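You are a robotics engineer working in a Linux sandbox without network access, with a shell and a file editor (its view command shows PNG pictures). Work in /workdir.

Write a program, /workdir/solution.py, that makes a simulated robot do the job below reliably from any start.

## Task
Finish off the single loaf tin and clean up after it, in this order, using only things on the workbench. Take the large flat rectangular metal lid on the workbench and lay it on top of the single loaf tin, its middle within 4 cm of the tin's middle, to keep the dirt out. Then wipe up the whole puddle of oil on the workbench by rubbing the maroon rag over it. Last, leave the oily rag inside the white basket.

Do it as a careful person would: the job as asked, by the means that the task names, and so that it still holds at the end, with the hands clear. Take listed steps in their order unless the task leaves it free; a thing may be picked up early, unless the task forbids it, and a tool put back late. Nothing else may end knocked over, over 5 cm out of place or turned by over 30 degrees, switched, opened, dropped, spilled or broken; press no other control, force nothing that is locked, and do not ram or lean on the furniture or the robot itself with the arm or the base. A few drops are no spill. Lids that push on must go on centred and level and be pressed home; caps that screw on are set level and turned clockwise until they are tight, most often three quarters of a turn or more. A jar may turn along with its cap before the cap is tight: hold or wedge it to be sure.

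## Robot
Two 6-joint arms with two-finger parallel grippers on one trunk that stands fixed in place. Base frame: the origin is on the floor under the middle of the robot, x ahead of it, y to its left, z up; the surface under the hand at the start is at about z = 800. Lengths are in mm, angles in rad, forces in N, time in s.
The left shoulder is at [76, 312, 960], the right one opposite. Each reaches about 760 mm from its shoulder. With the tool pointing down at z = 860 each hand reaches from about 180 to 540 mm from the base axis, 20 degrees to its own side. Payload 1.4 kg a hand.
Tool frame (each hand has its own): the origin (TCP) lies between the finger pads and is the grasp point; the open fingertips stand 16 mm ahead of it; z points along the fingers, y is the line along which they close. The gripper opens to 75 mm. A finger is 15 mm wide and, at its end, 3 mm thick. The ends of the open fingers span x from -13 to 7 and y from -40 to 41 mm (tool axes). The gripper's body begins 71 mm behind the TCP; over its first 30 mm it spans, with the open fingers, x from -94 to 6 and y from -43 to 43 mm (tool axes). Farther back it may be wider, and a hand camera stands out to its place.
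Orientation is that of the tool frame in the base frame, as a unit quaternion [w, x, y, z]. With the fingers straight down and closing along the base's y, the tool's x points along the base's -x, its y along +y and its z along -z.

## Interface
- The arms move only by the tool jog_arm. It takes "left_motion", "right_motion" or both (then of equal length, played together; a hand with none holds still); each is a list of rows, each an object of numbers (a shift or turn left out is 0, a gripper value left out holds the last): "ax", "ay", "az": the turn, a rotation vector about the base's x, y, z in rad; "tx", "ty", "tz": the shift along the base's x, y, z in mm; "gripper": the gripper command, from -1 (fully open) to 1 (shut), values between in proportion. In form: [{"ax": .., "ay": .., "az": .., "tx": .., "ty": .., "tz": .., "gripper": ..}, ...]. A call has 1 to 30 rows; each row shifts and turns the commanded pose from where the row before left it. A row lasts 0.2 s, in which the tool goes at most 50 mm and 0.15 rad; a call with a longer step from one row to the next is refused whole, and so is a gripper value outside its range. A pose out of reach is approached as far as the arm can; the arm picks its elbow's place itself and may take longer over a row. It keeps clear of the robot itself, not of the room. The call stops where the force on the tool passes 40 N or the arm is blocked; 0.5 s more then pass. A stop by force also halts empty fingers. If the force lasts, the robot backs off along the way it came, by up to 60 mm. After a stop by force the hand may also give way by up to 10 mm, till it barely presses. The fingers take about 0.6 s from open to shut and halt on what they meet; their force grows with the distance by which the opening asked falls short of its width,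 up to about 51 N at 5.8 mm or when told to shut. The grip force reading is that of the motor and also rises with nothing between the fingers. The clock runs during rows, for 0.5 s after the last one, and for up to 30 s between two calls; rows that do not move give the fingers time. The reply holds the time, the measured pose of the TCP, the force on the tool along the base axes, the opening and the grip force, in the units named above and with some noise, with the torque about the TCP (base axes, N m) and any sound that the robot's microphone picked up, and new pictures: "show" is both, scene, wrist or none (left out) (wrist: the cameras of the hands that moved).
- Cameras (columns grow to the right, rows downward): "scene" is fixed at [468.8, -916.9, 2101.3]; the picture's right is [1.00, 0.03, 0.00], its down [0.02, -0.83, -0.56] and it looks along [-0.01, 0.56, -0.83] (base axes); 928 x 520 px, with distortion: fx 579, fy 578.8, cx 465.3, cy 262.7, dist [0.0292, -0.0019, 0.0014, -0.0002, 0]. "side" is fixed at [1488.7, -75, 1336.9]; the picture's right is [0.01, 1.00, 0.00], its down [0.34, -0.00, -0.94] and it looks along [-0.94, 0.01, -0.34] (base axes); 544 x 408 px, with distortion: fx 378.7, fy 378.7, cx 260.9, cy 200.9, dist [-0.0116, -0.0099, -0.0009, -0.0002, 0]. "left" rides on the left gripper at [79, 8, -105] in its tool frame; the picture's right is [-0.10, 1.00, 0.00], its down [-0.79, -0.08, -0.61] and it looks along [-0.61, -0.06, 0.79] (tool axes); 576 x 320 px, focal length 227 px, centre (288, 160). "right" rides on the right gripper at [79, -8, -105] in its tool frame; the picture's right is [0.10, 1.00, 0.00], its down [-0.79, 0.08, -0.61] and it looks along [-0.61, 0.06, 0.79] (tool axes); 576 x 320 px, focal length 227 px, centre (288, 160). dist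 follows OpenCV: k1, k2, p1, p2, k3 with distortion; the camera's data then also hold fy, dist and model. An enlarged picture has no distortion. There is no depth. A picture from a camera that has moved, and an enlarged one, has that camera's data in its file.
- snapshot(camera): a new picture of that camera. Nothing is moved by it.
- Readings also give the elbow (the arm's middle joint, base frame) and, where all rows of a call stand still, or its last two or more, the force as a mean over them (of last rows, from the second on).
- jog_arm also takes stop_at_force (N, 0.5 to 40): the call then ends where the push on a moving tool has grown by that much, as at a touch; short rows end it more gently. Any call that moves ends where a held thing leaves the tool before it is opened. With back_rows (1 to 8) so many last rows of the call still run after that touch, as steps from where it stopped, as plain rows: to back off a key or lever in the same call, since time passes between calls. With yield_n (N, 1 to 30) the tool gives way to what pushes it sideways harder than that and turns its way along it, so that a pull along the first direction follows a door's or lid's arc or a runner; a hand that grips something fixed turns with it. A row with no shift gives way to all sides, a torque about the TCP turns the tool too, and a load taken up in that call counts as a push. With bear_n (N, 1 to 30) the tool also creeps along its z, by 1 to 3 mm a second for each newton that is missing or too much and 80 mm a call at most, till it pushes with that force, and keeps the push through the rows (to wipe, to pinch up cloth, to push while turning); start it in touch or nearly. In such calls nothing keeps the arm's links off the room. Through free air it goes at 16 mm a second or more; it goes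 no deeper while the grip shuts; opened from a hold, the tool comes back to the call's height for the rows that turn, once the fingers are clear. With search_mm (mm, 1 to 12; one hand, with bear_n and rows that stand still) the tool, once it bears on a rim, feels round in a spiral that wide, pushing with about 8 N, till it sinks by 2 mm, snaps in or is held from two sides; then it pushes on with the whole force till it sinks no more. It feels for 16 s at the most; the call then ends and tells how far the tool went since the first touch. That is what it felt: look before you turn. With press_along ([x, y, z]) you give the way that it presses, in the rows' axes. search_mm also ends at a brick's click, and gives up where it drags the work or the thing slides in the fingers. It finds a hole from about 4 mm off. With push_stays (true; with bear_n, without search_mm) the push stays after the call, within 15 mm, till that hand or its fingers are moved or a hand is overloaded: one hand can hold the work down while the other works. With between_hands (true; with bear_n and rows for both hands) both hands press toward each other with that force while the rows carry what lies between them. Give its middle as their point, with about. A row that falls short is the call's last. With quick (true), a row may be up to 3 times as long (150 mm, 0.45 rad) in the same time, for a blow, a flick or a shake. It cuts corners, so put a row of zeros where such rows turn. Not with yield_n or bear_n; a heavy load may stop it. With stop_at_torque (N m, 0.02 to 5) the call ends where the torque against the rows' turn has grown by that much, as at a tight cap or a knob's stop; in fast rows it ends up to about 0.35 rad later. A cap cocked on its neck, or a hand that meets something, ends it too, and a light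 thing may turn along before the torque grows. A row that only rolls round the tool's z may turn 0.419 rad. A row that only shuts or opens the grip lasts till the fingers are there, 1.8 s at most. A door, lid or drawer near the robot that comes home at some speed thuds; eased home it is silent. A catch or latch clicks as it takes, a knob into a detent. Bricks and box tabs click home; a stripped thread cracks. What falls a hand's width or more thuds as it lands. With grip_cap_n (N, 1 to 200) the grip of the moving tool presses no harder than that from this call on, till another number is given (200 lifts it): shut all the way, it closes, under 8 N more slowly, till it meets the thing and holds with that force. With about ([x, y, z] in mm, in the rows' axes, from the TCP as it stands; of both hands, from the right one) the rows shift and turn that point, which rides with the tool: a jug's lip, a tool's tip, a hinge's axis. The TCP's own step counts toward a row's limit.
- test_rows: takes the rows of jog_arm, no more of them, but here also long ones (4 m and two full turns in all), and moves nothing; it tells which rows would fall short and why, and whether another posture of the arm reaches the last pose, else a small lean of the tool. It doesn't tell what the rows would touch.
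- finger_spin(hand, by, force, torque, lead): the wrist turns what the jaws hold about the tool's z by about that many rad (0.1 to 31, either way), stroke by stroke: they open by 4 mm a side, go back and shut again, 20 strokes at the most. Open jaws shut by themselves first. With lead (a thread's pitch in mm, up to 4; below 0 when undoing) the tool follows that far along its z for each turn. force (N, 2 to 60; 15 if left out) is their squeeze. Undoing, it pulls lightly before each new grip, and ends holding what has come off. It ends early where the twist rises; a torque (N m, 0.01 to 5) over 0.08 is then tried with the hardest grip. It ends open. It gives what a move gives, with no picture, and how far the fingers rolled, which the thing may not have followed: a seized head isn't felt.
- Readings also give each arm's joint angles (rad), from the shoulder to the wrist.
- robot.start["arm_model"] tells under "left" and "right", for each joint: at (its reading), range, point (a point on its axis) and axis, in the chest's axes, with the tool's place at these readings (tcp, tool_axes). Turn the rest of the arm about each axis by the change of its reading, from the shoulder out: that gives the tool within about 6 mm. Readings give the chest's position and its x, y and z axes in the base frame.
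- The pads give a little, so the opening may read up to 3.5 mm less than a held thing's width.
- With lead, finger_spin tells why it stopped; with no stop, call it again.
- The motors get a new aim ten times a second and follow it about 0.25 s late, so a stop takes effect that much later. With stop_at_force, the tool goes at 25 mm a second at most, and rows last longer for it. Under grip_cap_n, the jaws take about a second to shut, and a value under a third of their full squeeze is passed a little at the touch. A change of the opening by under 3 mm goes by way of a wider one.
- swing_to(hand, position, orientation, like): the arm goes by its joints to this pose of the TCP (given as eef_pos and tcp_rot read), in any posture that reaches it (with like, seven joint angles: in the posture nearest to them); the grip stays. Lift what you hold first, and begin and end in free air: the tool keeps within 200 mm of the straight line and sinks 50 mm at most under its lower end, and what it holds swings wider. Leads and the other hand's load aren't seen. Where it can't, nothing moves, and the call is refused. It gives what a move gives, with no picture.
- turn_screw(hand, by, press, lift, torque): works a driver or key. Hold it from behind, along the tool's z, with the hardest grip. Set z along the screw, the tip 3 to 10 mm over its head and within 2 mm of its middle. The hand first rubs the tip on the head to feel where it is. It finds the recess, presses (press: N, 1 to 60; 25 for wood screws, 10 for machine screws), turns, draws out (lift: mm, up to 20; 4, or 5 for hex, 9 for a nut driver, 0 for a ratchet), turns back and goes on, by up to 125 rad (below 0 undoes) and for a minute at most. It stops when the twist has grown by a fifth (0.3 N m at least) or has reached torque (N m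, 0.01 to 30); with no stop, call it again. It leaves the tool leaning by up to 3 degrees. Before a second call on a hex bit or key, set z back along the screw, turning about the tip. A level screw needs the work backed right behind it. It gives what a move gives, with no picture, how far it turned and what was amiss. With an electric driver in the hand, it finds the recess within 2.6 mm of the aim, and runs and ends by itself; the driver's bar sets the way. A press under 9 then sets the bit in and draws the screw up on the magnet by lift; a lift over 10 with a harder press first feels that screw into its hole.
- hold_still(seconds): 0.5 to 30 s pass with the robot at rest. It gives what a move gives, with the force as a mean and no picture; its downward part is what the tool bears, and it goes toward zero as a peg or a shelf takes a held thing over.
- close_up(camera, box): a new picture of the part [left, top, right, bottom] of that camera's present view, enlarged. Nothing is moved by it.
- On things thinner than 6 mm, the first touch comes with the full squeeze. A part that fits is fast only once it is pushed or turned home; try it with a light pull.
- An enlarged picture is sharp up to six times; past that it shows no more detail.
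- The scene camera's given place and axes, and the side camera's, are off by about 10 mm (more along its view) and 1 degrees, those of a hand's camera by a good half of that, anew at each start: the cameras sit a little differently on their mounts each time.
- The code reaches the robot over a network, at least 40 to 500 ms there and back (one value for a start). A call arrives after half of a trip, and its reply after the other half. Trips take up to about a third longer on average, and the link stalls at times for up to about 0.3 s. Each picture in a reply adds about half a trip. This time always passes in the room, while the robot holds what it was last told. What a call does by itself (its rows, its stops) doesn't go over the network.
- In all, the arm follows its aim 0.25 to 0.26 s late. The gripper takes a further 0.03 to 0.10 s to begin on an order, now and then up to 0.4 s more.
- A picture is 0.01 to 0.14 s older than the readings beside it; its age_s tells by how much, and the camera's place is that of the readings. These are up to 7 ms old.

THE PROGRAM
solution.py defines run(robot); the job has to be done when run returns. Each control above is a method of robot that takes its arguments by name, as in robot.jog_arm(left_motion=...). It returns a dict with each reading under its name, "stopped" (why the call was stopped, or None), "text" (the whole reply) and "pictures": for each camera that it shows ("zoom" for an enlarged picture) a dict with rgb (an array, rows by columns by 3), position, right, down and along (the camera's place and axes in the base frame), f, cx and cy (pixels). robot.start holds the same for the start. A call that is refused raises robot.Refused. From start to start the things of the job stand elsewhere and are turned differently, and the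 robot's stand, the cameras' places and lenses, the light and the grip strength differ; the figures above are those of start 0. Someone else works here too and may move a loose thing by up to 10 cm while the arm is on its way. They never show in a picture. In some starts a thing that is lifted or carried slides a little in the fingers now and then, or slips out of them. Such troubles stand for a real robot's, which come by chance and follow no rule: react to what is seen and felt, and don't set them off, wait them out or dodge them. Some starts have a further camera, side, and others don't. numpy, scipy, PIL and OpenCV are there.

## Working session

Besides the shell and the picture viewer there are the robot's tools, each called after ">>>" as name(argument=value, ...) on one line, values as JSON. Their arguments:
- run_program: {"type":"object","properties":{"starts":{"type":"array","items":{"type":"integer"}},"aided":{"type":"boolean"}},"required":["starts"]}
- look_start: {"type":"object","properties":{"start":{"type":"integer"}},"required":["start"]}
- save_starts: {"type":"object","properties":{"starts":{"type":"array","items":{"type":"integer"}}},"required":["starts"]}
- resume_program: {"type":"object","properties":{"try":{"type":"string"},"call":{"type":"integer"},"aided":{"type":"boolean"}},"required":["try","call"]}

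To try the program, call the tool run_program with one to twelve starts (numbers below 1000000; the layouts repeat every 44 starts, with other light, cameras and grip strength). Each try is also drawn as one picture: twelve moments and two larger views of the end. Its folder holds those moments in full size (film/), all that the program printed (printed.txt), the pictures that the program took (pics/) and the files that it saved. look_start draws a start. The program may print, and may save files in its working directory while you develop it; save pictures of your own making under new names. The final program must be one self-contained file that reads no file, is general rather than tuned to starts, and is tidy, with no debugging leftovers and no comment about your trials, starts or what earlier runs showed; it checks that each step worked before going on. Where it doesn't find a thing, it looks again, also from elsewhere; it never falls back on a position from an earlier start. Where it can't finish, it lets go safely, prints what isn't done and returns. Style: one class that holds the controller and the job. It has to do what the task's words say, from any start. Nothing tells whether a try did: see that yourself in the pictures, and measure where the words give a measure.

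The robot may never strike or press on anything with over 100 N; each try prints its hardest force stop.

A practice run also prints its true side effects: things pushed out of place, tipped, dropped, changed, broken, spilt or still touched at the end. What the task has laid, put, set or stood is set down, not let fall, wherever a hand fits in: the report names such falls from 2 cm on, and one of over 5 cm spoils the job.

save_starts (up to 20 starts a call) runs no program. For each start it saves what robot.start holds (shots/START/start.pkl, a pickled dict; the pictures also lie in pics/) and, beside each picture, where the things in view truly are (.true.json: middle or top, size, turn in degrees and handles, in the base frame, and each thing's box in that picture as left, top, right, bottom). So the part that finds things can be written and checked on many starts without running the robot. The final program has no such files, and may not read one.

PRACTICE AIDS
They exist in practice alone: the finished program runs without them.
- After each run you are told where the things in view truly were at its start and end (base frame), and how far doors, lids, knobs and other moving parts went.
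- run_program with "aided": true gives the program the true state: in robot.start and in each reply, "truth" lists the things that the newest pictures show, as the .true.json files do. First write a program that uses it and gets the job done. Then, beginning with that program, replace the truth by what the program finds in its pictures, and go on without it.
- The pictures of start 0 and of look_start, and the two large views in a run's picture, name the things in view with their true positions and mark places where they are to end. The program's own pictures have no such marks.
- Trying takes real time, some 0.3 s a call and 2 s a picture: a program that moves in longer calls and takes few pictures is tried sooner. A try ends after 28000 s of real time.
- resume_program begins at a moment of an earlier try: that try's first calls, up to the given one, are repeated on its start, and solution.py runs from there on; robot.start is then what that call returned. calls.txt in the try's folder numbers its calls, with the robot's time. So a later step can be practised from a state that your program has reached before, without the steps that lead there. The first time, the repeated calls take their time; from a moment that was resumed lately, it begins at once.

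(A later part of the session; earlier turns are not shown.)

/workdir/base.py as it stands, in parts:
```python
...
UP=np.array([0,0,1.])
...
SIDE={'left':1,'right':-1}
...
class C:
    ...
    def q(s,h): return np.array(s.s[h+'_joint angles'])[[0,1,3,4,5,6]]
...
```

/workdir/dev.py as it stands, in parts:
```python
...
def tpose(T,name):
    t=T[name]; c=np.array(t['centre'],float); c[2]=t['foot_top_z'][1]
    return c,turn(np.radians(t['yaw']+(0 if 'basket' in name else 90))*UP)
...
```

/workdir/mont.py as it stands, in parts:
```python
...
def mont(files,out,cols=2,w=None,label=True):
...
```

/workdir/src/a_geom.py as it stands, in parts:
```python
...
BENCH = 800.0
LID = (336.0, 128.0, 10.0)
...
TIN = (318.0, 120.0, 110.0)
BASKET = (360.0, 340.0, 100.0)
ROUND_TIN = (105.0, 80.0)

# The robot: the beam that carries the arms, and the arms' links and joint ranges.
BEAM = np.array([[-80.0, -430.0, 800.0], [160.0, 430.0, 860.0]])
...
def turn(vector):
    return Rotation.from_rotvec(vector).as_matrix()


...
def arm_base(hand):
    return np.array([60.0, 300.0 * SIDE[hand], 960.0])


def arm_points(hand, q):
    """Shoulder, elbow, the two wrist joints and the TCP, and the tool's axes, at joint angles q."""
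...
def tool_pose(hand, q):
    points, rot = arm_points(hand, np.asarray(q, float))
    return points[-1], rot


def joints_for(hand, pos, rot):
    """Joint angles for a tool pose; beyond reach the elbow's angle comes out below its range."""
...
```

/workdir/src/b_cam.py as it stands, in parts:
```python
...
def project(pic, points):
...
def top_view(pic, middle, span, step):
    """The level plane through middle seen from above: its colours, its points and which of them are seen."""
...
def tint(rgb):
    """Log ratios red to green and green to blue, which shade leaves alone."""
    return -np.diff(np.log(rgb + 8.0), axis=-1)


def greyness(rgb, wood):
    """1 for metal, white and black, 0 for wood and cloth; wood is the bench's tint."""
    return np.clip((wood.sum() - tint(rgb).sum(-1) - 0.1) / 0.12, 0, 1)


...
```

```bash
cd /workdir && cat base.py dev.py mont.py && for f in t*.py; do echo "#### $f"; cat $f; done
```

```text
import numpy as np, cv2, pickle
from scipy.spatial.transform import Rotation as Rot
np.set_printoptions(precision=2,suppress=True,linewidth=200)
UP=np.array([0,0,1.])
def unit(v):
    v=np.asarray(v,float); return v/np.linalg.norm(v)
def turn(axis,a): return Rot.from_rotvec(np.asarray(axis,float)*a).as_matrix()
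def rv(R): return Rot.from_matrix(R).as_rotvec()
LIM=np.array([[-2.58,3.02],[-1.536,2.059],[0.24,3.054],[-1.536,1.536],[0.035,3.107],[-2.059,2.059]])
SIDE={'left':1,'right':-1}
def ik(hand,p,R):
    s=SIDE[hand]
    W=p-166.3*R[:,2]-44.1*R[:,0]-np.array([60,300*s,960.])
    h=np.arctan2(W[1],W[0]); e=np.array([np.cos(h),np.sin(h),0]); n=np.array([-np.sin(h),np.cos(h),0])
    z=R[:,2]
    pitch=np.arctan2(z@e,z[2])%(2*np.pi)
    yaw=np.arcsin(np.clip(z@n,-1,1))
    r=W@e-20-74*np.sin(pitch); v=W[2]-74*np.cos(pitch)
    d=np.hypot(r,v); c=(d*d-264**2-252.2**2)/(2*264*252.2)
    if abs(c)>1: return None
    b=np.arccos(c); q2=np.arctan2(r,v)-np.arctan2(252.2*np.sin(b),264+252.2*c); q3=b+0.240
    x0=np.cos(pitch)*e-np.sin(pitch)*UP
    roll=np.arctan2(np.cross(x0,R[:,0])@z,x0@R[:,0])
    return np.array([-s*h,q2,q3,pitch-q2-q3,np.pi/2+s*yaw,-s*roll])
def fk(hand,q):
    s=SIDE[hand]; h=-s*q[0]
    e=np.array([np.cos(h),np.sin(h),0]); n=np.array([-np.sin(h),np.cos(h),0])
    d=lambda a: np.sin(a)*e+np.cos(a)*UP
    pitch=q[1]+q[2]+q[3]; yaw=s*(q[4]-np.pi/2)
    W=np.array([60,300*s,960.])+20*e+264*d(q[1])+252.2*d(q[1]+q[2]-0.24)+74*d(pitch)
    z=np.cos(yaw)*d(pitch)+np.sin(yaw)*n; x=turn(z,-s*q[5])@d(pitch+np.pi/2)
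    return W+166.3*z+44.1*x,np.column_stack([x,np.cross(z,x),z])
def margin(q):
    if q is None: return -9
    return min((q-LIM[:,0]).min(),(LIM[:,1]-q).min())
def level(head,sgn):
    z=np.array([np.cos(head),np.sin(head),0]); y=UP*sgn
    return np.column_stack([np.cross(y,z),y,z])
def proj(c,P):
    d=np.asarray(P,float)-c['position']; z=d@c['along']; x=d@c['right']/z; y=d@c['down']/z
    if 'dist' in c:
        k1,k2,p1,p2,k3=c['dist']; r=x*x+y*y; g=1+k1*r+k2*r*r+k3*r**3
        x,y=x*g+2*p1*x*y+p2*(r+2*x*x),y*g+p1*(r+2*y*y)+2*p2*x*y
    return np.stack([c['cx']+c['f']*x,c['cy']+c.get('fy',c['f'])*y],-1)
class C:
    def __init__(s,robot):
        s.r=robot; s.s=dict(robot.start); s.cams=dict(robot.start['pictures']); s.T={}; s.note(robot.start)
    def note(s,r):
        s.s.update(r)
        for t in r.get('truth',[]): s.T[t['name']]=t
        if r['stopped']: print('STOPPED',r['stopped'])
        for k in r:
            if 'reach' in k: print(k,r[k])
        return r
    def pose(s,h):
        w=s.s[h+'_tcp_rot']; return np.array(s.s[h+'_eef_pos']),Rot.from_quat(w[1:]+w[:1]).as_matrix()
    def q(s,h): return np.array(s.s[h+'_joint angles'])[[0,1,3,4,5,6]]
    def play(s,h,poses,still=0,gap=None,**kw):
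        rows=[]
        for (p0,R0),(p1,R1) in zip(poses,poses[1:]):
            rows.append(dict(zip(('tx','ty','tz','ax','ay','az'),map(float,[*(p1-p0),*rv(R1@R0.T)]))))
        rows+=[{'tx':0.}]*still
        if gap is not None: rows[0]=dict(rows[0],gripper=1-2*gap/75)
        for i in range(0,len(rows),30):
            r=s.note(s.r.jog_arm(**{h+'_motion':rows[i:i+30]},**kw))
            if r['stopped']: break
        return r
    def line(s,h,p,R=None,v=25,w=.1,**kw):
        p0,R0=s.pose(h); R=R0 if R is None else R; p=np.array(p,float); a=rv(R@R0.T)
        n=int(max(np.linalg.norm(p-p0)/v,np.linalg.norm(a)/w))+1
        return s.play(h,[(p0+(p-p0)*t,turn(a,t)@R0) for t in np.linspace(0,1,n+1)],**kw)
    def swing(s,h,p,R,v=35,w=.12,**kw):
        q0=s.q(h); q1=ik(h,np.array(p,float),R); n=1
        while True:
            P=[fk(h,q0+(q1-q0)*t) for t in np.linspace(0,1,n+1)]
            if all(np.linalg.norm(b[0]-a[0])<v and np.linalg.norm(rv(b[1]@a[1].T))<w for a,b in zip(P,P[1:])): break
            n+=1
        return s.play(h,P,**kw)
    def grip(s,h,gap,n=4,**kw):
        return s.note(s.r.jog_arm(**{h+'_motion':[{'gripper':1-2*gap/75}]*n},**kw))
    def show(s,h,tag,p=None,R=None):
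        a,B=s.pose(h)
        print(f"{s.s['t']:.1f}",tag,'p',a,'' if p is None else f'err {a-p} {np.degrees(rv(B@R.T))}','F',s.s[h+'_force'],'M',s.s[h+'_moment'],'gap',s.s[h+'_finger_gap'],s.s[h+'_finger_force'],'q',s.q(h))
    def zoom(s,cam,P,rad):
        c=s.cams[cam]; u=proj(c,P); k=c['f']*rad/((np.array(P)-c['position'])@c['along']); H,W=c['rgb'].shape[:2]
        box=[int(max(0,u[0]-k)),int(max(0,u[1]-k)),int(min(W,u[0]+k)),int(min(H,u[1]+k))]
        return s.note(s.r.close_up(camera=cam,box=box))['pictures']['zoom']
    def snap(s,cam):
        p=s.note(s.r.snapshot(camera=cam))['pictures'][cam]; s.cams[cam]=p; return p
    def lid(s,tag=''):
        t=s.T['large tin lid']; print('   LID',tag,t['centre'],'yaw',t['yaw'],'tilt',t['tilt'],t['foot_top_z'])
def down(hand,p,tilt,roll=0):
    h=np.arctan2(p[1]-300*SIDE[hand],p[0]-60)
    return turn(UP,h)@turn([0,1,0],np.pi-tilt)@turn(UP,roll)
def unproj(c,uv,z):
    K=np.array([[c['f'],0,c['cx']],[0,c.get('fy',c['f']),c['cy']],[0,0,1]])
    x,y=cv2.undistortPoints(np.array([[uv]],float),K,np.array(c.get('dist',np.zeros(5)),float))[0,0]
    d=c['along']+x*c['right']+y*c['down']; return c['position']+d*(z-c['position'][2])/d[2]
import glob,pickle,json,numpy as np,cv2
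for f in sorted(glob.glob('/workdir/src/[a-c]_*.py')): exec(open(f).read())
from mont import mont
np.set_printoptions(precision=1,suppress=True,linewidth=200)
def tpose(T,name):
    t=T[name]; c=np.array(t['centre'],float); c[2]=t['foot_top_z'][1]
    return c,turn(np.radians(t['yaw']+(0 if 'basket' in name else 90))*UP)
def draw(pic,sets,crop=None):
    im=pic['rgb'][...,::-1].copy()
    for e in sets:
        for a,b in e:
            m=a*.3+b*.7; a=a*.7+b*.3
            cv2.line(im,tuple((a*16).astype(int).tolist()),tuple((m*16).astype(int).tolist()),(0,255,0),1,cv2.LINE_AA,4)
    return im
def woodof(pic):
    rgb,_,seen=top_view(pic,np.array([600,150,BENCH]),300,6)
    t=tint(rgb)[seen]; t=t[t[:,1]>=np.percentile(t[:,1],50)]
    return np.median(t,0)
def deg(x): return np.r_[x[:3],np.degrees(x[3:6])]
import sys,cv2,numpy as np,os
def mont(files,out,cols=2,w=None,label=True):
    ims=[cv2.imread(f) if isinstance(f,str) else f for f in files]
    if w: ims=[cv2.resize(i,(w,int(i.shape[0]*w/i.shape[1])),interpolation=cv2.INTER_AREA) for i in ims]
    W=max(i.shape[1] for i in ims)
    rows=[]
    for k in range(0,len(ims),cols):
        r=ims[k:k+cols]; H=max(i.shape[0] for i in r)
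        c=np.zeros((H,W*cols,3),np.uint8)
        for j,i in enumerate(r):
            c[:i.shape[0],j*W:j*W+i.shape[1]]=i
            if label and isinstance(files[k+j],str): cv2.putText(c,os.path.basename(files[k+j])[:-4],(j*W+4,14),0,0.45,(0,255,255),1)
        rows.append(c)
    cv2.imwrite(out,np.vstack(rows))
if __name__=='__main__':
    mont(sys.argv[3:],'v/m.png',int(sys.argv[1]),int(sys.argv[2]) or None)
#### t1.py
def run(robot):
    c=C(robot); h='left'
    L=np.array(c.T['large tin lid']['centre']); 
    R=level(np.radians(45),-1); g=L+[10,-140,4]
    p,R0=c.pose(h); c.line(h,p+[0,0,100]); c.show(h,'up',p+[0,0,100],R0)
    pre=g-80*R[:,2]
    c.swing(h,pre+[0,0,130],R); c.show(h,'above',pre+[0,0,130],R)
    c.line(h,pre,R,gap=50); c.show(h,'pre',pre,R)
    for i in range(3):
        c.line(h,pre,R); c.show(h,'pre',pre,R)
    c.snap('left'); c.zoom('side',pre,120); c.zoom('scene',pre,150)
    c.line(h,g,R,v=10); c.show(h,'g',g,R)
    c.line(h,g,R,v=10); c.show(h,'g',g,R)
    c.snap('left'); c.zoom('side',g,120); c.lid()
    c.grip(h,0); c.show(h,'shut',g,R); c.zoom('side',g,120);c.lid()
    c.line(h,g+[0,0,70],R,v=8); c.show(h,'lift',g+[0,0,70],R); c.snap('left'); c.zoom('side',L+[0,-50,70],200);c.lid()
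    c.note(robot.hold_still(seconds=5)); c.show(h,'hold'); c.zoom('scene',L+[0,-50,70],200); c.lid()
#### t2.py
def run(robot):
    c=C(robot); h='left'; c.snap('scene'); c.snap('side')
    T=np.array(c.T['large loaf tin']['centre']); ty=np.radians(c.T['large loaf tin']['yaw']-180)
    def goal(dz,back):
        L=np.array(c.T['large tin lid']['centre']); ly=np.radians(c.T['large tin lid']['yaw'])
        p,R=c.pose(h); r=turn(UP,ty-ly)
        return T+[-back,0,60+dz]+r@(p-L),r@R
    p,R=c.pose(h); c.line(h,p+[0,0,30],turn([0,1,0],np.radians(-5))@R); c.show(h,'lev'); c.snap('scene'); c.lid()
    p,R=goal(45,45); c.line(h,p,R,v=20,w=.07); c.show(h,'over',p,R); c.snap('scene'); c.lid(); c.snap('left')
    p,R=goal(20,45); c.line(h,p,R,v=10,w=.07); c.show(h,'over',p,R); c.snap('scene'); c.lid(); c.snap('left')
    p,R=goal(15,45); c.line(h,p,R,v=10,w=.07); c.show(h,'over',p,R); c.snap('scene'); c.lid()
    for i in range(8):
        c.note(robot.jog_arm(left_motion=[{'tz':-4},{'tz':0},{'tz':0}])); c.show(h,'down',p,R); c.lid()
    c.zoom('side',T,150); c.snap('left')
    c.grip(h,30); c.show(h,'open',p,R); c.zoom('side',T,150); c.lid(); c.snap('left')
    p,R=c.pose(h); c.line(h,p-80*R[:,2],R,v=10); c.show(h,'out'); c.zoom('scene',T,250); c.lid()
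    c.grip(h,0)
    L=np.array(c.T['large tin lid']['centre']); R=level(np.radians(-20),-1)
    p=L+[-168-40,0,0]; c.line(h,p,R); c.show(h,'prepush',p,R); c.snap('left')
    p=T+[-168-16,0,60]; c.line(h,p,R,v=5); c.show(h,'push',p,R); c.zoom('scene',T,250); c.lid()
    c.line(h,p+[-40,0,0],R)
#### t3.py
def run(robot):
    c=C(robot); h='left'
    def rag():
        t=c.T['maroon rag']; print('   RAG',t['centre'],t['top_z'],t['own_corners'],t['lies_open'])
    P=unproj(c.cams['scene'],(477,205),800); print(P)
    p,R0=c.pose(h); c.line(h,p+[0,0,100])
    g=np.array([635,100,816.]); R=down(h,g,np.radians(33))
    c.swing(h,g+[-50,0,150],down(h,g,.9),gap=55); c.line(h,g+[0,0,30],R); c.show(h,'pre',g,R); c.snap('left')
    for i in range(7):
        c.note(robot.jog_arm(left_motion=[{'tz':-4}]*2)); c.show(h,'dn',g,R)
    c.grip(h,0); c.show(h,'pinch',g,R); c.snap('left')
    c.line(h,g+[-10,0,50],R); c.show(h,'lift',g,R); c.snap('left'); c.zoom('side',g,160); rag()
    g=P+[0,0,250]; R=down(h,g,.9)
    c.line(h,c.pose(h)[0]+[-30,0,200],R); c.line(h,g,R); c.show(h,'air',g,R); c.zoom('side',g-[0,0,100],200); rag()
    R=down(h,g,0.2); c.line(h,P+[40,0,40],R); c.zoom('scene',P,120)
    for i in range(5):
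        c.note(robot.jog_arm(left_motion=[{'tz':-4}]*2)); c.show(h,'dn',P,R)
    c.snap('left')
    c.note(robot.jog_arm(left_motion=[{'tx':-10}]*8)); c.show(h,'stroke',P,R); c.zoom('side',P,160)
    c.line(h,P+[-40,0,270],down(h,g,.9)); c.line(h,P+[-100,200,270],down(h,P+[-100,200,270],.9)); c.show(h,'away'); c.zoom('scene',P,120); rag()
#### t4.py
def run(robot):
    c=C(robot); h='left'; c.snap('scene'); c.snap('side')
    P=np.array([470,150,800.])
    for k in range(4):
        R=down(h,P,0.25)
        c.line(h,P+[0,0,250],down(h,P,.9)); c.line(h,P+[0,0,40],R); c.line(h,P+[0,0,0],R,v=8); c.show(h,'dn',P,R)
        pts=[(0,0)]
        for i,y in enumerate([-45,-22,0,22,45]):
            s=(-1)**i; pts+=[(-65*s,y),(65*s,y)]
        pts+=[(0,0)]
        path=[]
        for a,b in zip(pts,pts[1:]):
            n=int(np.hypot(b[0]-a[0],b[1]-a[1])/20)+1
            path+=[(P+[*(np.array(a)+(np.array(b)-a)*t),0],R) for t in np.linspace(0,1,n+1)[1:]]
        c.play(h,[(P,R)]+path); c.show(h,'rub',P,R); c.snap('left')
        c.play(h,[(P,R),(P+[0,0,15],R)])
        c.line(h,P+[0,0,270],down(h,P,.9)); c.line(h,P+[-100,200,270],down(h,P+[-100,200,270],.9)); c.show(h,'away'); c.zoom('scene',[474.55,153.7,800],120)
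#### t5.py
def run(robot):
    c=C(robot); D={'T':dict(c.T)}
    for h in SIDE:
        q=c.q(h); q[1]-=.4; c.swing(h,*fk(h,q))
        c.swing(h,*fk(h,np.array([-1.4,-.2,1.8,1.0,1.571,0])),v=48,w=.145)
    D['scene']=c.snap('scene')
    if 'side' in c.cams: D['side']=c.snap('side')
    L=np.array(c.T['large tin lid']['centre']); T=np.array(c.T['large loaf tin']['centre']); B=np.array(c.T['white basket']['centre'])
    D['zlid']=c.zoom('scene',L,230); D['ztin']=c.zoom('scene',T+[0,0,55],230); D['zbasket']=c.zoom('scene',B+[0,0,50],300); D['zbeam']=c.zoom('scene',[0,0,880],400)
    D['zoil']=c.zoom('scene',L+[-170,-220,-85],150)
    D['T1']=dict(c.T); h='left'; D['w']=[]
    L=np.array(c.T['large tin lid']['centre']); T=np.array(c.T['large loaf tin']['centre'])
    for p,hd,sg in [(L+[-55,-215,110],40,-1),(L+[-60,90,110],40,1),(T+[-170,20,160],-45,-1),(T+[-90,150,160],-45,1)]:
        R=level(np.radians(hd),sg)
        if margin(ik(h,p,R))<0: continue
        c.swing(h,p+[0,0,10],R,v=48,w=.145,still=2)
        D['w'].append(dict(pose=c.pose(h),q=c.q(h),pic=c.snap('left'),z=c.zoom('scene',p,160),T=dict(c.T),hd=hd,sg=sg))
    pickle.dump(D,open('d.pkl','wb'))
```

```bash
cd /workdir && python3 mont.py 2 640 start0/pics/000_scene.png start0/pics/000_side.png start0/pics/000_left.png start0/pics/000_right.png; nproc; free -g
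```

```text
2
               total        used        free      shared  buff/cache   available
Mem:               3           0           3           0           0           3
Swap:              0           0           0
```

View /workdir/v/m.png

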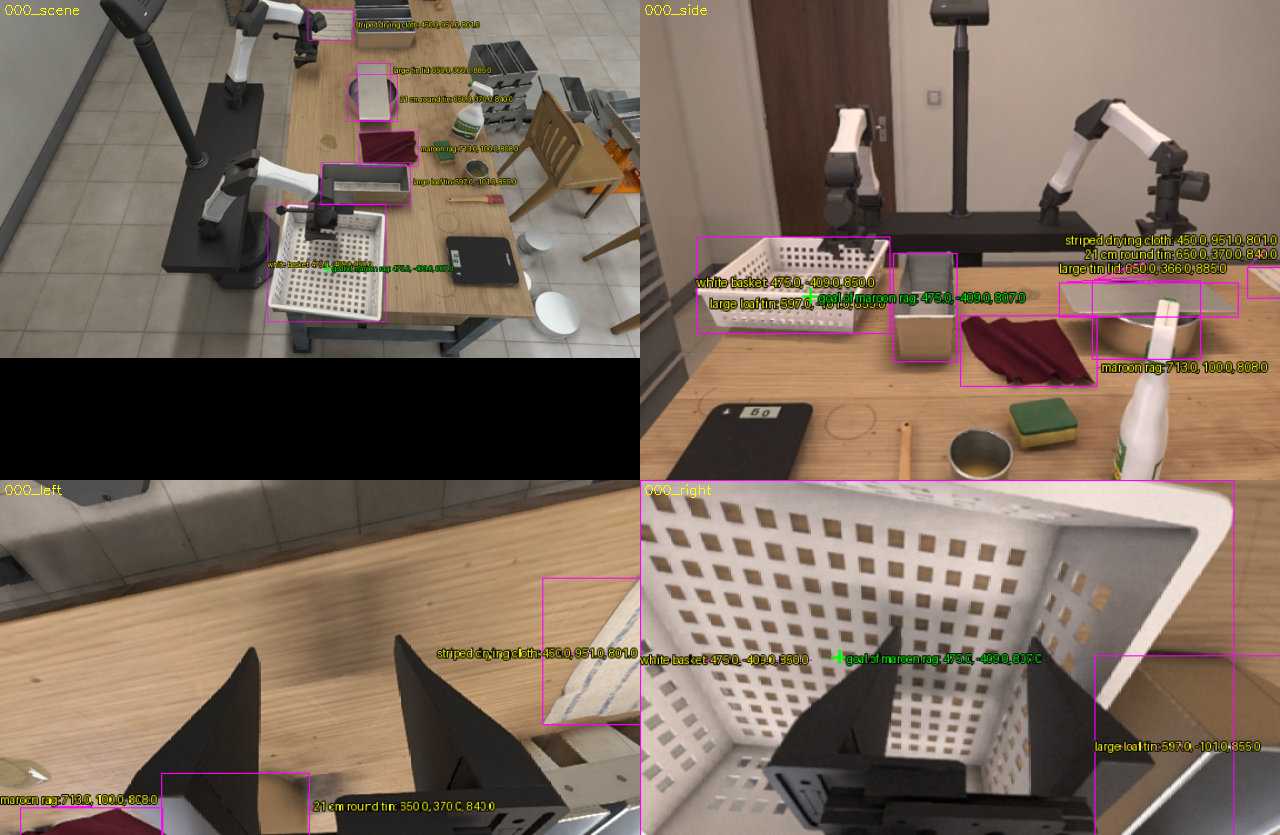

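```bash
cd /workdir && cat > x.py <<'E'
from dev import *
rng=np.random.default_rng(0); worst=0
for i in range(2000):
    h=['left','right'][i%2]; q=rng.uniform([-1.5,-.3,.5,-1.4,.3,-2],[1.5,1.5,2.6,1.4,2.8,2])
    p,R=tool_pose(h,q); pts,_=arm_points(h,q)
    if (pts[3]-arm_base(h))@turn(-SIDE[h]*q[0]*UP)[:,0]<50 or q[1:4].sum()<0: continue
    worst=max(worst,abs(joints_for(h,p,R)-q).max())
print(worst)
import os
for n in range(33):
    if not os.path.exists(f'shots/{n}'): continue
    T={}
    for f in glob.glob(f'shots/{n}/pics/*.true.json'):
        j=json.load(open(f))
        for t in (j if isinstance(j,list) else j.get('things',j)): T[t['name']]=t
    s=pickle.load(open(f'shots/{n}/start.pkl','rb'))
    print(n,*[f"{k.split()[-1]} {np.array(T[k]['centre'][:2]).astype(int)} {T[k].get('yaw',0):.0f}" for k in ['large tin lid','large loaf tin','maroon rag','white basket'] if k in T],'cam',s['pictures']['scene']['position'].astype(int),int(s['pictures']['scene']['f']),np.array(s['left_eef_pos']).astype(int),np.array(s['right_eef_pos']).astype(int))
print(T['large tin lid']); print(T['maroon rag'])
E
python3 x.py
```

```text
1.1324274851176597e-14
0 lid [650 366] 0 tin [ 597 -101] 89 rag [713 100] 0 basket [ 475 -409] -96 cam [ 468 -916 2101] 579 [320 542 894] [ 399 -301  886]
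1 lid [700 366] 0 tin [676 -99] -90 rag [763 100] 0 basket [ 573 -393] 2 cam [1189 -612 1580] 565 [396 300 885] [ 305 -298  884]
2 lid [550 366] 0 tin [ 547 -120] -90 rag [613 100] 0 basket [ 480 -397] -5 cam [ 271 -721 1807] 511 [322 545 888] [ 398 -302  884]
3 lid [650 416] 0 tin [641 -85] 88 rag [713 150] 0 basket [ 608 -356] -178 cam [-114  541 1720] 486 [303 557 887] [ 306 -301  884]
4 lid [650 366] 0 tin [ 527 -120] -90 rag [713 100] 0 basket [ 573 -408] -178 cam [1135 -423 1770] 548 [322 541 887] [ 307 -302  884]
5 lid [700 366] 0 tin [ 766 -120] -90 rag [763 100] 0 basket [ 661 -405] -85 cam [  60  693 1615] 426 [324 539 886] [ 396 -297  884]
6 lid [550 366] 0 tin [ 620 -120] -90 rag [613 100] 0 basket [ 517 -411] 9 cam [  94  532 1864] 442 [322 542 887] [ 378 -406  884]
7 lid [650 366] 0 tin [ 627 -120] -90 rag [713 100] 0 basket [ 547 -375] -90 cam [ 140 -776 1610] 592 [319 544 885] [ 303 -300  884]
8 lid [700 366] 0 tin [ 772 -120] -90 rag [763 100] 0 basket [ 701 -406] -87 cam [ 532  711 1796] 419 [397 303 885] [ 394 -299  884]
9 lid [700 366] 0 tin [ 695 -105] 85 rag [763 100] 0 basket [ 603 -408] -90 cam [ 217 -837 1611] 595 [321 541 891] [ 306 -300  884]
10 lid [650 366] 0 tin [ 713 -120] -90 rag [713 100] 0 basket [ 634 -390] -178 cam [ 157  790 1596] 429 [321 542 887] [ 397 -300  884]
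11 lid [650 366] 0 tin [ 685 -107] 92 rag [713 100] 0 basket [ 497 -388] -85 cam [1190  374 1697] 604 [397 303 885] [ 397 -301  884]
12 lid [700 316] 0 tin [ 560 -170] -90 rag [763  50] 0 basket [ 480 -425] -90 cam [ 156  491 1798] 566 [399 302 885] [ 379 -407  885]
13 lid [650 316] 0 tin [ 664 -153] 91 rag [713  50] 0 basket [ 659 -445] 172 cam [ 962  765 1570] 525 [398 298 885] [ 397 -299  884]
14 lid [650 416] 0 tin [709 -70] -90 rag [713 150] 0 basket [ 627 -348] 92 cam [1377  217 1648] 659 [302 559 887] [ 398 -301  884]
16 lid [550 366] 0 tin [ 546 -120] -90 rag [613 100] 0 basket [ 544 -387] 0 cam [1187  213 1739] 681 [319 545 888] [ 397 -302  884]
17 lid [600 366] 0 tin [ 624 -120] -90 rag [663 100] 0 basket [ 615 -389] -85 cam [1375   19 1646] 653 [321 542 887] [ 306 -302  884]
18 lid [650 366] 0 tin [ 745 -120] -90 rag [713 100] 0 basket [ 631 -406] 7 cam [1503   -2 1537] 645 [323 539 887] [ 306 -302  884]
20 lid [600 366] 0 tin [ 562 -120] -90 rag [663 100] 0 basket [ 503 -386] 176 cam [1255  -13 1695] 667 [320 543 887] [ 394 -298  884]
21 lid [650 366] 0 tin [ 492 -120] -90 rag [713 100] 0 basket [ 528 -394] 172 cam [ 940  597 1743] 458 [322 542 888] [ 397 -299  885]
22 lid [550 366] 0 tin [ 556 -120] -90 rag [613 100] 0 basket [ 501 -395] 85 cam [1168 -172 1768] 692 [320 543 888] [ 399 -299  885]
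23 lid [650 366] 0 tin [ 672 -120] -90 rag [713 100] 0 basket [ 658 -414] 173 cam [1178   76 1909] 687 [323 540 887] [ 398 -302  884]
24 lid [650 366] 0 tin [ 657 -120] -90 rag [713 100] 0 basket [ 495 -408] 88 cam [1263  456 1572] 651 [323 541 887] [ 399 -300  884]
25 lid [600 366] 0 tin [ 635 -109] 87 rag [663 100] 0 basket [ 523 -398] -82 cam [1272 -138 1722] 686 [321 541 887] [ 398 -300  885]
26 lid [650 416] 0 tin [625 -63] 93 rag [713 150] 0 basket [ 579 -367] 90 cam [ 157  637 1812] 413 [302 560 887] [ 306 -301  884]
27 lid [650 316] 0 tin [ 693 -160] 93 rag [713  50] 0 basket [ 659 -440] -89 cam [1273  352 1676] 690 [401 301 895] [ 397 -302  884]
28 lid [600 316] 0 tin [ 462 -170] -90 rag [663  50] 0 basket [ 474 -426] 4 cam [1237 -452 1540] 679 [397 299 886] [ 380 -408  886]
29 lid [650 366] 0 tin [ 682 -145] 88 rag [713 100] 0 basket [ 649 -404] -3 cam [1793 -108 1691] 692 [325 538 886] [ 397 -299  884]
30 lid [700 366] 0 tin [ 582 -120] -90 rag [763 100] 0 basket [ 494 -365] 180 cam [ 312 -566 1835] 488 [322 546 885] [ 398 -301  884]
31 lid [650 166] 0 tin [ 489 -320] -90 rag [ 713 -100] 0 basket [ 409 -575] -90 cam [ 439 -869 1788] 424 [397 298 884] [ 484 -198  876]
32 lid [650 416] 0 tin [491 -70] -90 rag [713 150] 0 basket [ 486 -347] 173 cam [1375  162 1525] 633 [299 563 888] [ 398 -300  884]
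{'name': 'large tin lid', 'centre': [650.0, 416.0, 885.0], 'size': [128.0, 336.0, 10.0], 'yaw': 0.0, 'tilt': 0, 'foot_top_z': [880.0, 890.0], 'box': [86, 314, 176, 320]}
{'name': 'maroon rag', 'centre': [713.0, 150.0, 808.0], 'corners': [[818.0, 102.0, 800.0], [824.0, 264.0, 802.0], [589.0, 247.0, 800.0], [606.0, 22.0, 803.0]], 'top_z': 829.0, 'own_corners': [[589.0, 247.0, 800.0], [606.0, 22.0, 803.0], [818.0, 102.0, 800.0], [824.0, 264.0, 802.0]], 'lies_open': 0.77, 'box': [5, 262, 153, 316]}
```

```bash
cd /workdir && cat >> dev.py <<'E'
import os
def shot(n):
    T={}
    for f in glob.glob(f'/workdir/shots/{n}/pics/*.true.json'):
        j=json.load(open(f))
        for t in (j if isinstance(j,list) else j.get('things',j)): T[t['name']]=t
    return pickle.load(open(f'/workdir/shots/{n}/start.pkl','rb')),T
SHOTS=sorted(int(d) for d in os.listdir('/workdir/shots'))
E
cat > x.py <<'E'
from dev import *
ims=[]
for n in SHOTS:
    s,T=shot(n); pic=s['pictures']['scene']
    rgb,_,seen=top_view(pic,np.array([550,50,900.]),900,5)
    im=(rgb*seen[...,None]).astype(np.uint8)[::-1,70:290,::-1].copy(); cv2.putText(im,str(n),(3,15),0,.5,(0,255,255))
    ims.append(im)
    if n in (0,12,28,31): print(n,{k:(np.array(t.get('centre',t.get('top'))).astype(int).tolist(),t.get('size')) for k,t in T.items()})
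mont(ims[:16],'v/m.png',8); mont(ims[16:],'v/m2.png',8)
E
python3 x.py
```

```text
0 {'large tin lid': ([650, 366, 885], [128.0, 336.0, 10.0]), 'large loaf tin': ([597, -101, 855], [120.0, 318.0, 110.0]), 'maroon rag': ([713, 100, 808], None), 'white basket': ([475, -409, 850], [360.0, 340.0, 100.0]), '21 cm round tin': ([650, 370, 840], [210.0, 210.0, 80.0]), 'striped drying cloth': ([450, 951, 801], None)}
12 {'large tin lid': ([700, 316, 885], [128.0, 336.0, 10.0]), 'large loaf tin': ([560, -170, 855], [120.0, 318.0, 110.0]), 'maroon rag': ([763, 50, 808], None), 'white basket': ([480, -425, 850], [360.0, 340.0, 100.0]), '21 cm round tin': ([700, 320, 840], [210.0, 210.0, 80.0])}
28 {'large tin lid': ([600, 316, 885], [128.0, 336.0, 10.0]), 'large loaf tin': ([462, -170, 855], [120.0, 318.0, 110.0]), 'maroon rag': ([663, 50, 808], None), 'white basket': ([474, -426, 850], [360.0, 340.0, 100.0]), '21 cm round tin': ([600, 320, 840], [210.0, 210.0, 80.0])}
31 {'large tin lid': ([650, 166, 885], [128.0, 336.0, 10.0]), 'large loaf tin': ([489, -320, 855], [120.0, 318.0, 110.0]), 'maroon rag': ([713, -100, 808], None), 'white basket': ([409, -575, 850], [360.0, 340.0, 100.0]), '21 cm round tin': ([650, 170, 840], [210.0, 210.0, 80.0])}
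```

View /workdir/v/m.png

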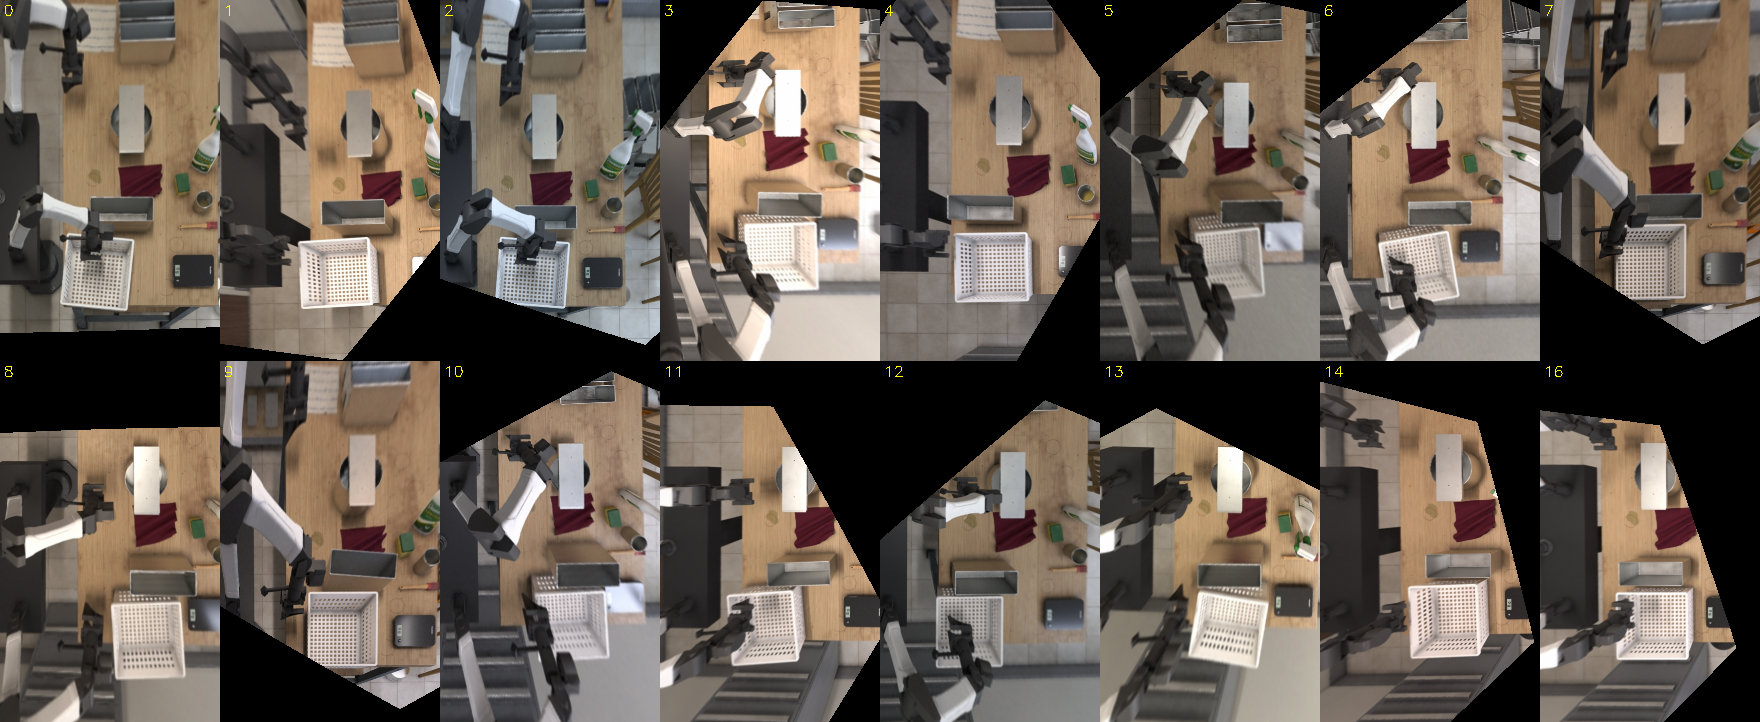

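View /workdir/v/m2.png

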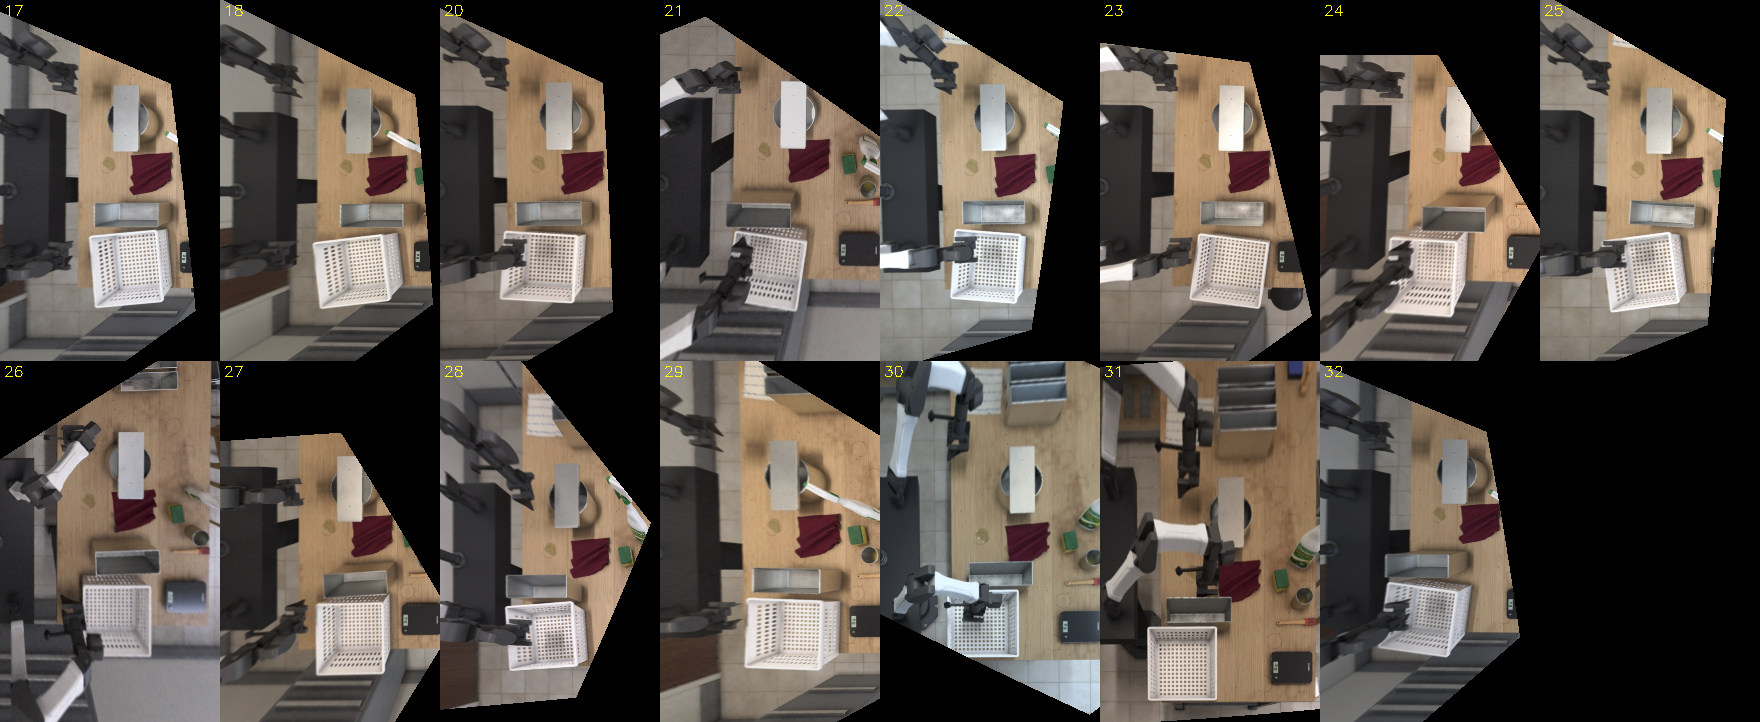

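```bash
cd /workdir && cat > src/c_see.py <<'E'

# ---------------------------------------------------------------- finding things

def hide_arms(pic, joints):
    """The picture with a mask over the parts that the arms may cover."""
    hidden = np.zeros(pic["rgb"].shape[:2], np.uint8)
    for hand, q in joints.items():
        points, rot = arm_points(hand, q)
        palm, camera = points[4] + rot @ [-44, 0, -85], points[4] + rot @ [65, 0, -110]
        links = [(points[0], points[1], 55), (points[1], points[2], 55), (points[2], points[3], 60),
                 (points[3], palm, 65), (palm, camera, 40), (palm, points[4], 42)]
        for a, b, radius in links:
            for point in np.linspace(a, b, 12):
                depth = max((point - pic["position"]) @ pic["along"], 100)
                cv2.circle(hidden, project(pic, point).astype(int).tolist(), int(radius * pic["f"] / depth), 255, -1)
    return dict(pic, hidden=hidden)


def wood_tint(pic):
    rgb, _, seen = top_view(pic, np.array([600, 100, BENCH]), 300, 6)
    tints = tint(rgb)[seen]
    return np.median(tints[tints[:, 1] >= np.median(tints[:, 1])], axis=0)


def find_rectangles(pic, kind, top, wood, near=(580, 0), within=700):
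    """Level rectangles at height top that look like the lid, tin or basket: (score, pose), best first."""
    length, width, _ = SIZE[kind]
    step = 4
    rgb, points, seen = top_view(pic, np.array([near[0], near[1], top]), within + 240, step)
    channels = np.stack([np.log(rgb.mean(-1) + 25), 1.5 * tint(rgb + 17).sum(-1)], -1)
    slope = np.stack(np.gradient(channels, axis=(1, 0)), -1)
    rough = np.linalg.norm(slope[..., 0, :], axis=-1)
    rough = rough ** 2 / (rough ** 2 + 0.02 ** 2)
    grey = greyness(rgb, wood)
    light = np.clip(rgb.mean(-1) / np.median(rgb.mean(-1)[seen & (grey < 0.5)]), 0, 1)
    inner = {"lid": light * (1 - rough) * (0.6 + 0.4 * grey), "tin": grey, "basket": light * grey}[kind]
    offsets = np.arange(-256, 257, step)
    grid = np.stack(np.meshgrid(offsets, offsets), -1)

    def mean(image, mask, unseen):
        return np.maximum(cv2.filter2D(np.where(seen, image, unseen).astype(np.float32), -1, mask / mask.sum()), 0)

    yaws = np.arange(0, np.pi, np.pi / 72)
    scores = []
    for yaw in yaws:
        axes = turn(yaw * UP)[:2, :2]
        u, v = np.moveaxis(grid @ axes, -1, 0)
        strength = np.linalg.norm(slope @ axes, axis=-2)
        score = 1
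        for i, (a, b, half_a, half_b) in enumerate([(u, v, length / 2, width / 2), (v, u, width / 2, length / 2)]):
            edge = np.maximum(strength[..., i] - strength[..., 1 - i], 0) ** 2
            edge = cv2.dilate(edge / (edge + 0.035 ** 2), cv2.getStructuringElement(cv2.MORPH_CROSS, (3, 3)))
            for sign in (-1, 1):
                score = score * mean(edge, (abs(sign * a - half_a) <= step / 2) & (abs(b) < half_b - 6), 0.6) ** 0.5
        inside = (abs(u) < length / 2 - 14) & (abs(v) < width / 2 - 14)
        score = score * mean(inner, inside, 0.6)
        if kind != "lid":
            score = score * np.clip(mean(rough, inside, 0.1) / 0.15, 0, 1)
        scores.append(score * (np.linalg.norm(points[..., :2] - near[:2], axis=-1) < within))
    score, turned = np.max(scores, 0), np.argmax(scores, 0)
    peaks = np.argwhere(score == cv2.dilate(score, np.ones((21, 21))))
    peaks = sorted(map(tuple, peaks), key=lambda p: -score[p])[:6]
    return [(score[p], (points[p], turn(yaws[turned[p]] * UP))) for p in peaks]
E
python3 - <<'E'
import re
s=open('/workdir/src/a_geom.py').read()
s=s.replace('ROUND_TIN = (105.0, 80.0)\n','ROUND_TIN = (105.0, 80.0)\nSIZE = {"lid": LID, "tin": TIN, "basket": BASKET}\n')
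open('/workdir/src/a_geom.py','w').write(s)
E
cat >> dev.py <<'E'
NAME={'lid':'large tin lid','tin':'large loaf tin','basket':'white basket'}
def jq(s): return {h:np.array(s[h+'_joint angles'])[[0,1,3,4,5,6]] for h in SIDE}
E
cat > x.py <<'E'
from dev import *
import time
for n in SHOTS:
    s,T=shot(n); pic=hide_arms(s['pictures']['scene'],jq(s)); w=wood_tint(pic); t0=time.time(); out=f'{n:2d}'
    for k in NAME:
        c,R=tpose(T,NAME[k]); r=find_rectangles(pic,k,c[2],w)
        good=[x for x in r if np.linalg.norm(x[1][0]-c)<70]; bad=[x for x in r if np.linalg.norm(x[1][0]-c)>=70]
        out+=f" | {k} {good[0][0] if good else 0:.2f} {(good[0][1][0]-c)[:2].astype(int) if good else ''} bad {bad[0][0]:.2f} {bad[0][1][0][:2].astype(int)}"
    print(out,f'{time.time()-t0:.0f}s')
E
python3 x.py
```

```text
 0 | lid 0.88 [6 6] bad 0.25 [ 376 -216] | tin 0.77 [7 1] bad 0.76 [ 468 -516] | basket 0.70 [ 9 -7] bad 0.45 [ 472 -536] 14s
 1 | lid 0.86 [-12 -18] bad 0.31 [360 552] | tin 0.97 [ -4 -17] bad 0.73 [ 476 -428] | basket 0.85 [  3 -19] bad 0.48 [ 484 -420] 14s
 2 | lid 0.87 [-30 -38] bad 0.30 [ 736 -664] | tin 0.00  bad 0.80 [ 572 -420] | basket 0.64 [-20 -15] bad 0.39 [1072 -356] 13s
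 3 | lid 0.81 [ 2 24] bad 0.32 [416 456] | tin 0.96 [-5 25] bad 0.67 [ 720 -324] | basket 0.72 [ 0 20] bad 0.40 [ 608 -180] 13s
 4 | lid 0.81 [-14  42] bad 0.31 [1184    8] | tin 0.97 [-19  32] bad 0.80 [ 444 -392] | basket 0.84 [-17  24] bad 0.55 [ 540 -320] 13s
 5 | lid 0.81 [-8 10] bad 0.31 [464 400] | tin 0.86 [-22  28] bad 0.97 [676 376] | basket 0.57 [-21  33] bad 0.31 [ 832 -208] 14s
 6 | lid 0.66 [-26   2] bad 0.30 [ 380 -428] | tin 0.96 [-32  16] bad 0.76 [516 376] | basket 0.70 [-25  15] bad 0.37 [ 736 -388] 14s
 7 | lid 0.37 [14 62] bad 0.32 [280 160] | tin 0.67 [21 36] bad 0.78 [ 580 -384] | basket 0.71 [ 9 23] bad 0.41 [ 556 -200] 14s
 8 | lid 0.82 [ 36 -14] bad 0.36 [ 816 -172] | tin 0.96 [ 36 -28] bad 0.74 [728 360] | basket 0.75 [ 39 -42] bad 0.40 [ 992 -400] 14s
 9 | lid 0.47 [16 54] bad 0.34 [720 -48] | tin 0.98 [13 33] bad 0.83 [ 608 -276] | basket 0.83 [13 24] bad 0.50 [ 616 -308] 12s
10 | lid 0.90 [10  6] bad 0.32 [400 216] | tin 0.91 [15 12] bad 0.74 [ 244 -220] | basket 0.59 [26 26] bad 0.33 [ 372 -548] 13s
11 | lid 0.73 [10 -6] bad 0.34 [1052 -516] | tin 0.95 [11  3] bad 0.77 [672 356] | basket 0.70 [11  4] bad 0.52 [228 588] 14s
12 | lid 0.82 [-32  16] bad 0.32 [ 444 -524] | tin 0.97 [-36  22] bad 0.73 [ 444 -276] | basket 0.71 [-32  21] bad 0.44 [ 448 -312] 13s
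13 | lid 0.83 [-10  36] bad 0.35 [1260  164] | tin 0.95 [-16  49] bad 0.69 [648 360] | basket 0.84 [-19  53] bad 0.52 [1256  -76] 13s
14 | lid 0.88 [-18   4] bad 0.44 [680 -76] | tin 0.96 [-9  2] bad 0.75 [ 612 -304] | basket 0.83 [-15  -4] bad 0.55 [ 616 -436] 13s
16 | lid 0.86 [10 14] bad 0.47 [ 544 -116] | tin 0.96 [10 12] bad 0.80 [576 376] | basket 0.69 [ 8 11] bad 0.49 [ 576 -220] 13s
17 | lid 0.84 [20 -2] bad 0.41 [ 620 -128] | tin 0.96 [16  0] bad 0.81 [640 356] | basket 0.86 [ 5 -3] bad 0.48 [ 624 -240] 13s
18 | lid 0.86 [ 30 -14] bad 0.40 [ 744 -128] | tin 0.96 [23 -4] bad 0.77 [ 552 -412] | basket 0.84 [25 -2] bad 0.64 [ 732 -396] 14s
20 | lid 0.86 [-16  10] bad 0.40 [ 532 -120] | tin 0.95 [-10   8] bad 0.73 [ 608 -388] | basket 0.70 [-19   2] bad 0.46 [ 548 -236] 14s
21 | lid 0.88 [10  6] bad 0.31 [ 396 -388] | tin 0.95 [4 4] bad 0.65 [ 524 -276] | basket 0.63 [ 12 -14] bad 0.42 [ 424 -232] 14s
22 | lid 0.87 [6 6] bad 0.28 [ 300 -320] | tin 0.95 [16  8] bad 0.75 [ 520 -492] | basket 0.69 [39 15] bad 0.41 [ 532 -532] 14s
23 | lid 0.89 [ 2 -2] bad 0.42 [ 300 -200] | tin 0.96 [-12   8] bad 0.79 [ 536 -384] | basket 0.90 [-14  10] bad 0.58 [ 632 -480] 14s
24 | lid 0.68 [ 30 -14] bad 0.33 [ 656 -152] | tin 0.96 [ 19 -16] bad 0.69 [700 352] | basket 0.52 [ -3 -28] bad 0.43 [ 560 -376] 14s
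25 | lid 0.84 [-16 -10] bad 0.31 [ 600 -120] | tin 0.96 [-19 -11] bad 0.81 [604 344] | basket 0.74 [-31 -10] bad 0.46 [ 512 -536] 13s
26 | lid 0.85 [10 12] bad 0.27 [ 228 -192] | tin 0.96 [ 3 15] bad 0.87 [648 432] | basket 0.73 [ 5 15] bad 0.60 [ 584 -288] 14s
27 | lid 0.75 [-14  -4] bad 0.37 [ 668 -172] | tin 0.95 [-13   4] bad 0.91 [652 312] | basket 0.89 [-15   4] bad 0.60 [ 680 -280] 14s
28 | lid 0.82 [ 20 -24] bad 0.39 [ 576 -652] | tin 0.85 [ 30 -10] bad 0.81 [632 264] | basket 0.63 [30 14] bad 0.49 [ 456 -284] 14s
29 | lid 0.66 [-50  18] bad 0.45 [ 620 -148] | tin 0.95 [-34  -3] bad 0.68 [ 744 -400] | basket 0.77 [-37  -8] bad 0.62 [ 724 -416] 13s
30 | lid 0.89 [12  2] bad 0.31 [ 736 -600] | tin 0.81 [18  8] bad 0.79 [ 620 -364] | basket 0.59 [22  9] bad 0.48 [ 520 -288] 14s
31 | lid 0.50 [ 2 58] bad 0.32 [440  84] | tin 0.91 [ 3 16] bad 0.85 [724 640] | basket 0.94 [-1 15] bad 0.64 [ 408 -484] 13s
32 | lid 0.87 [ 10 -12] bad 0.42 [464 -76] | tin 0.96 [5 2] bad 0.76 [ 604 -348] | basket 0.69 [ 2 23] bad 0.47 [ 488 -192] 13s
```

```bash
cd /workdir && cat > x.py <<'E'
from dev import *
ims=[]
for n in [7,9,31,1,29,14]:
    s,T=shot(n); pic=s['pictures']['scene']; c,R=tpose(T,NAME['lid']); w=wood_tint(pic)
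    rgb,_,seen=top_view(pic,c+[0,-200,0],420,3); rgb=rgb[::-1,50:-50]
    t=tint(rgb)-w
    g=lambda a: cv2.cvtColor(np.clip(a,0,255).astype(np.uint8),cv2.COLOR_GRAY2BGR)
    ims.append(np.vstack([rgb[...,::-1].astype(np.uint8),g(200+t.sum(-1)*350),g(128+(t[...,1]-t[...,0]*w[1]/w[0])*900)]))
    print(n,w*100)
mont(ims,'v/m.png',6)
E
python3 x.py
```

```text
7 [21.  27.6]
9 [21.  24.5]
31 [20.8 28.1]
1 [22.3 30. ]
29 [19.7 27.8]
14 [23.  27.1]
```

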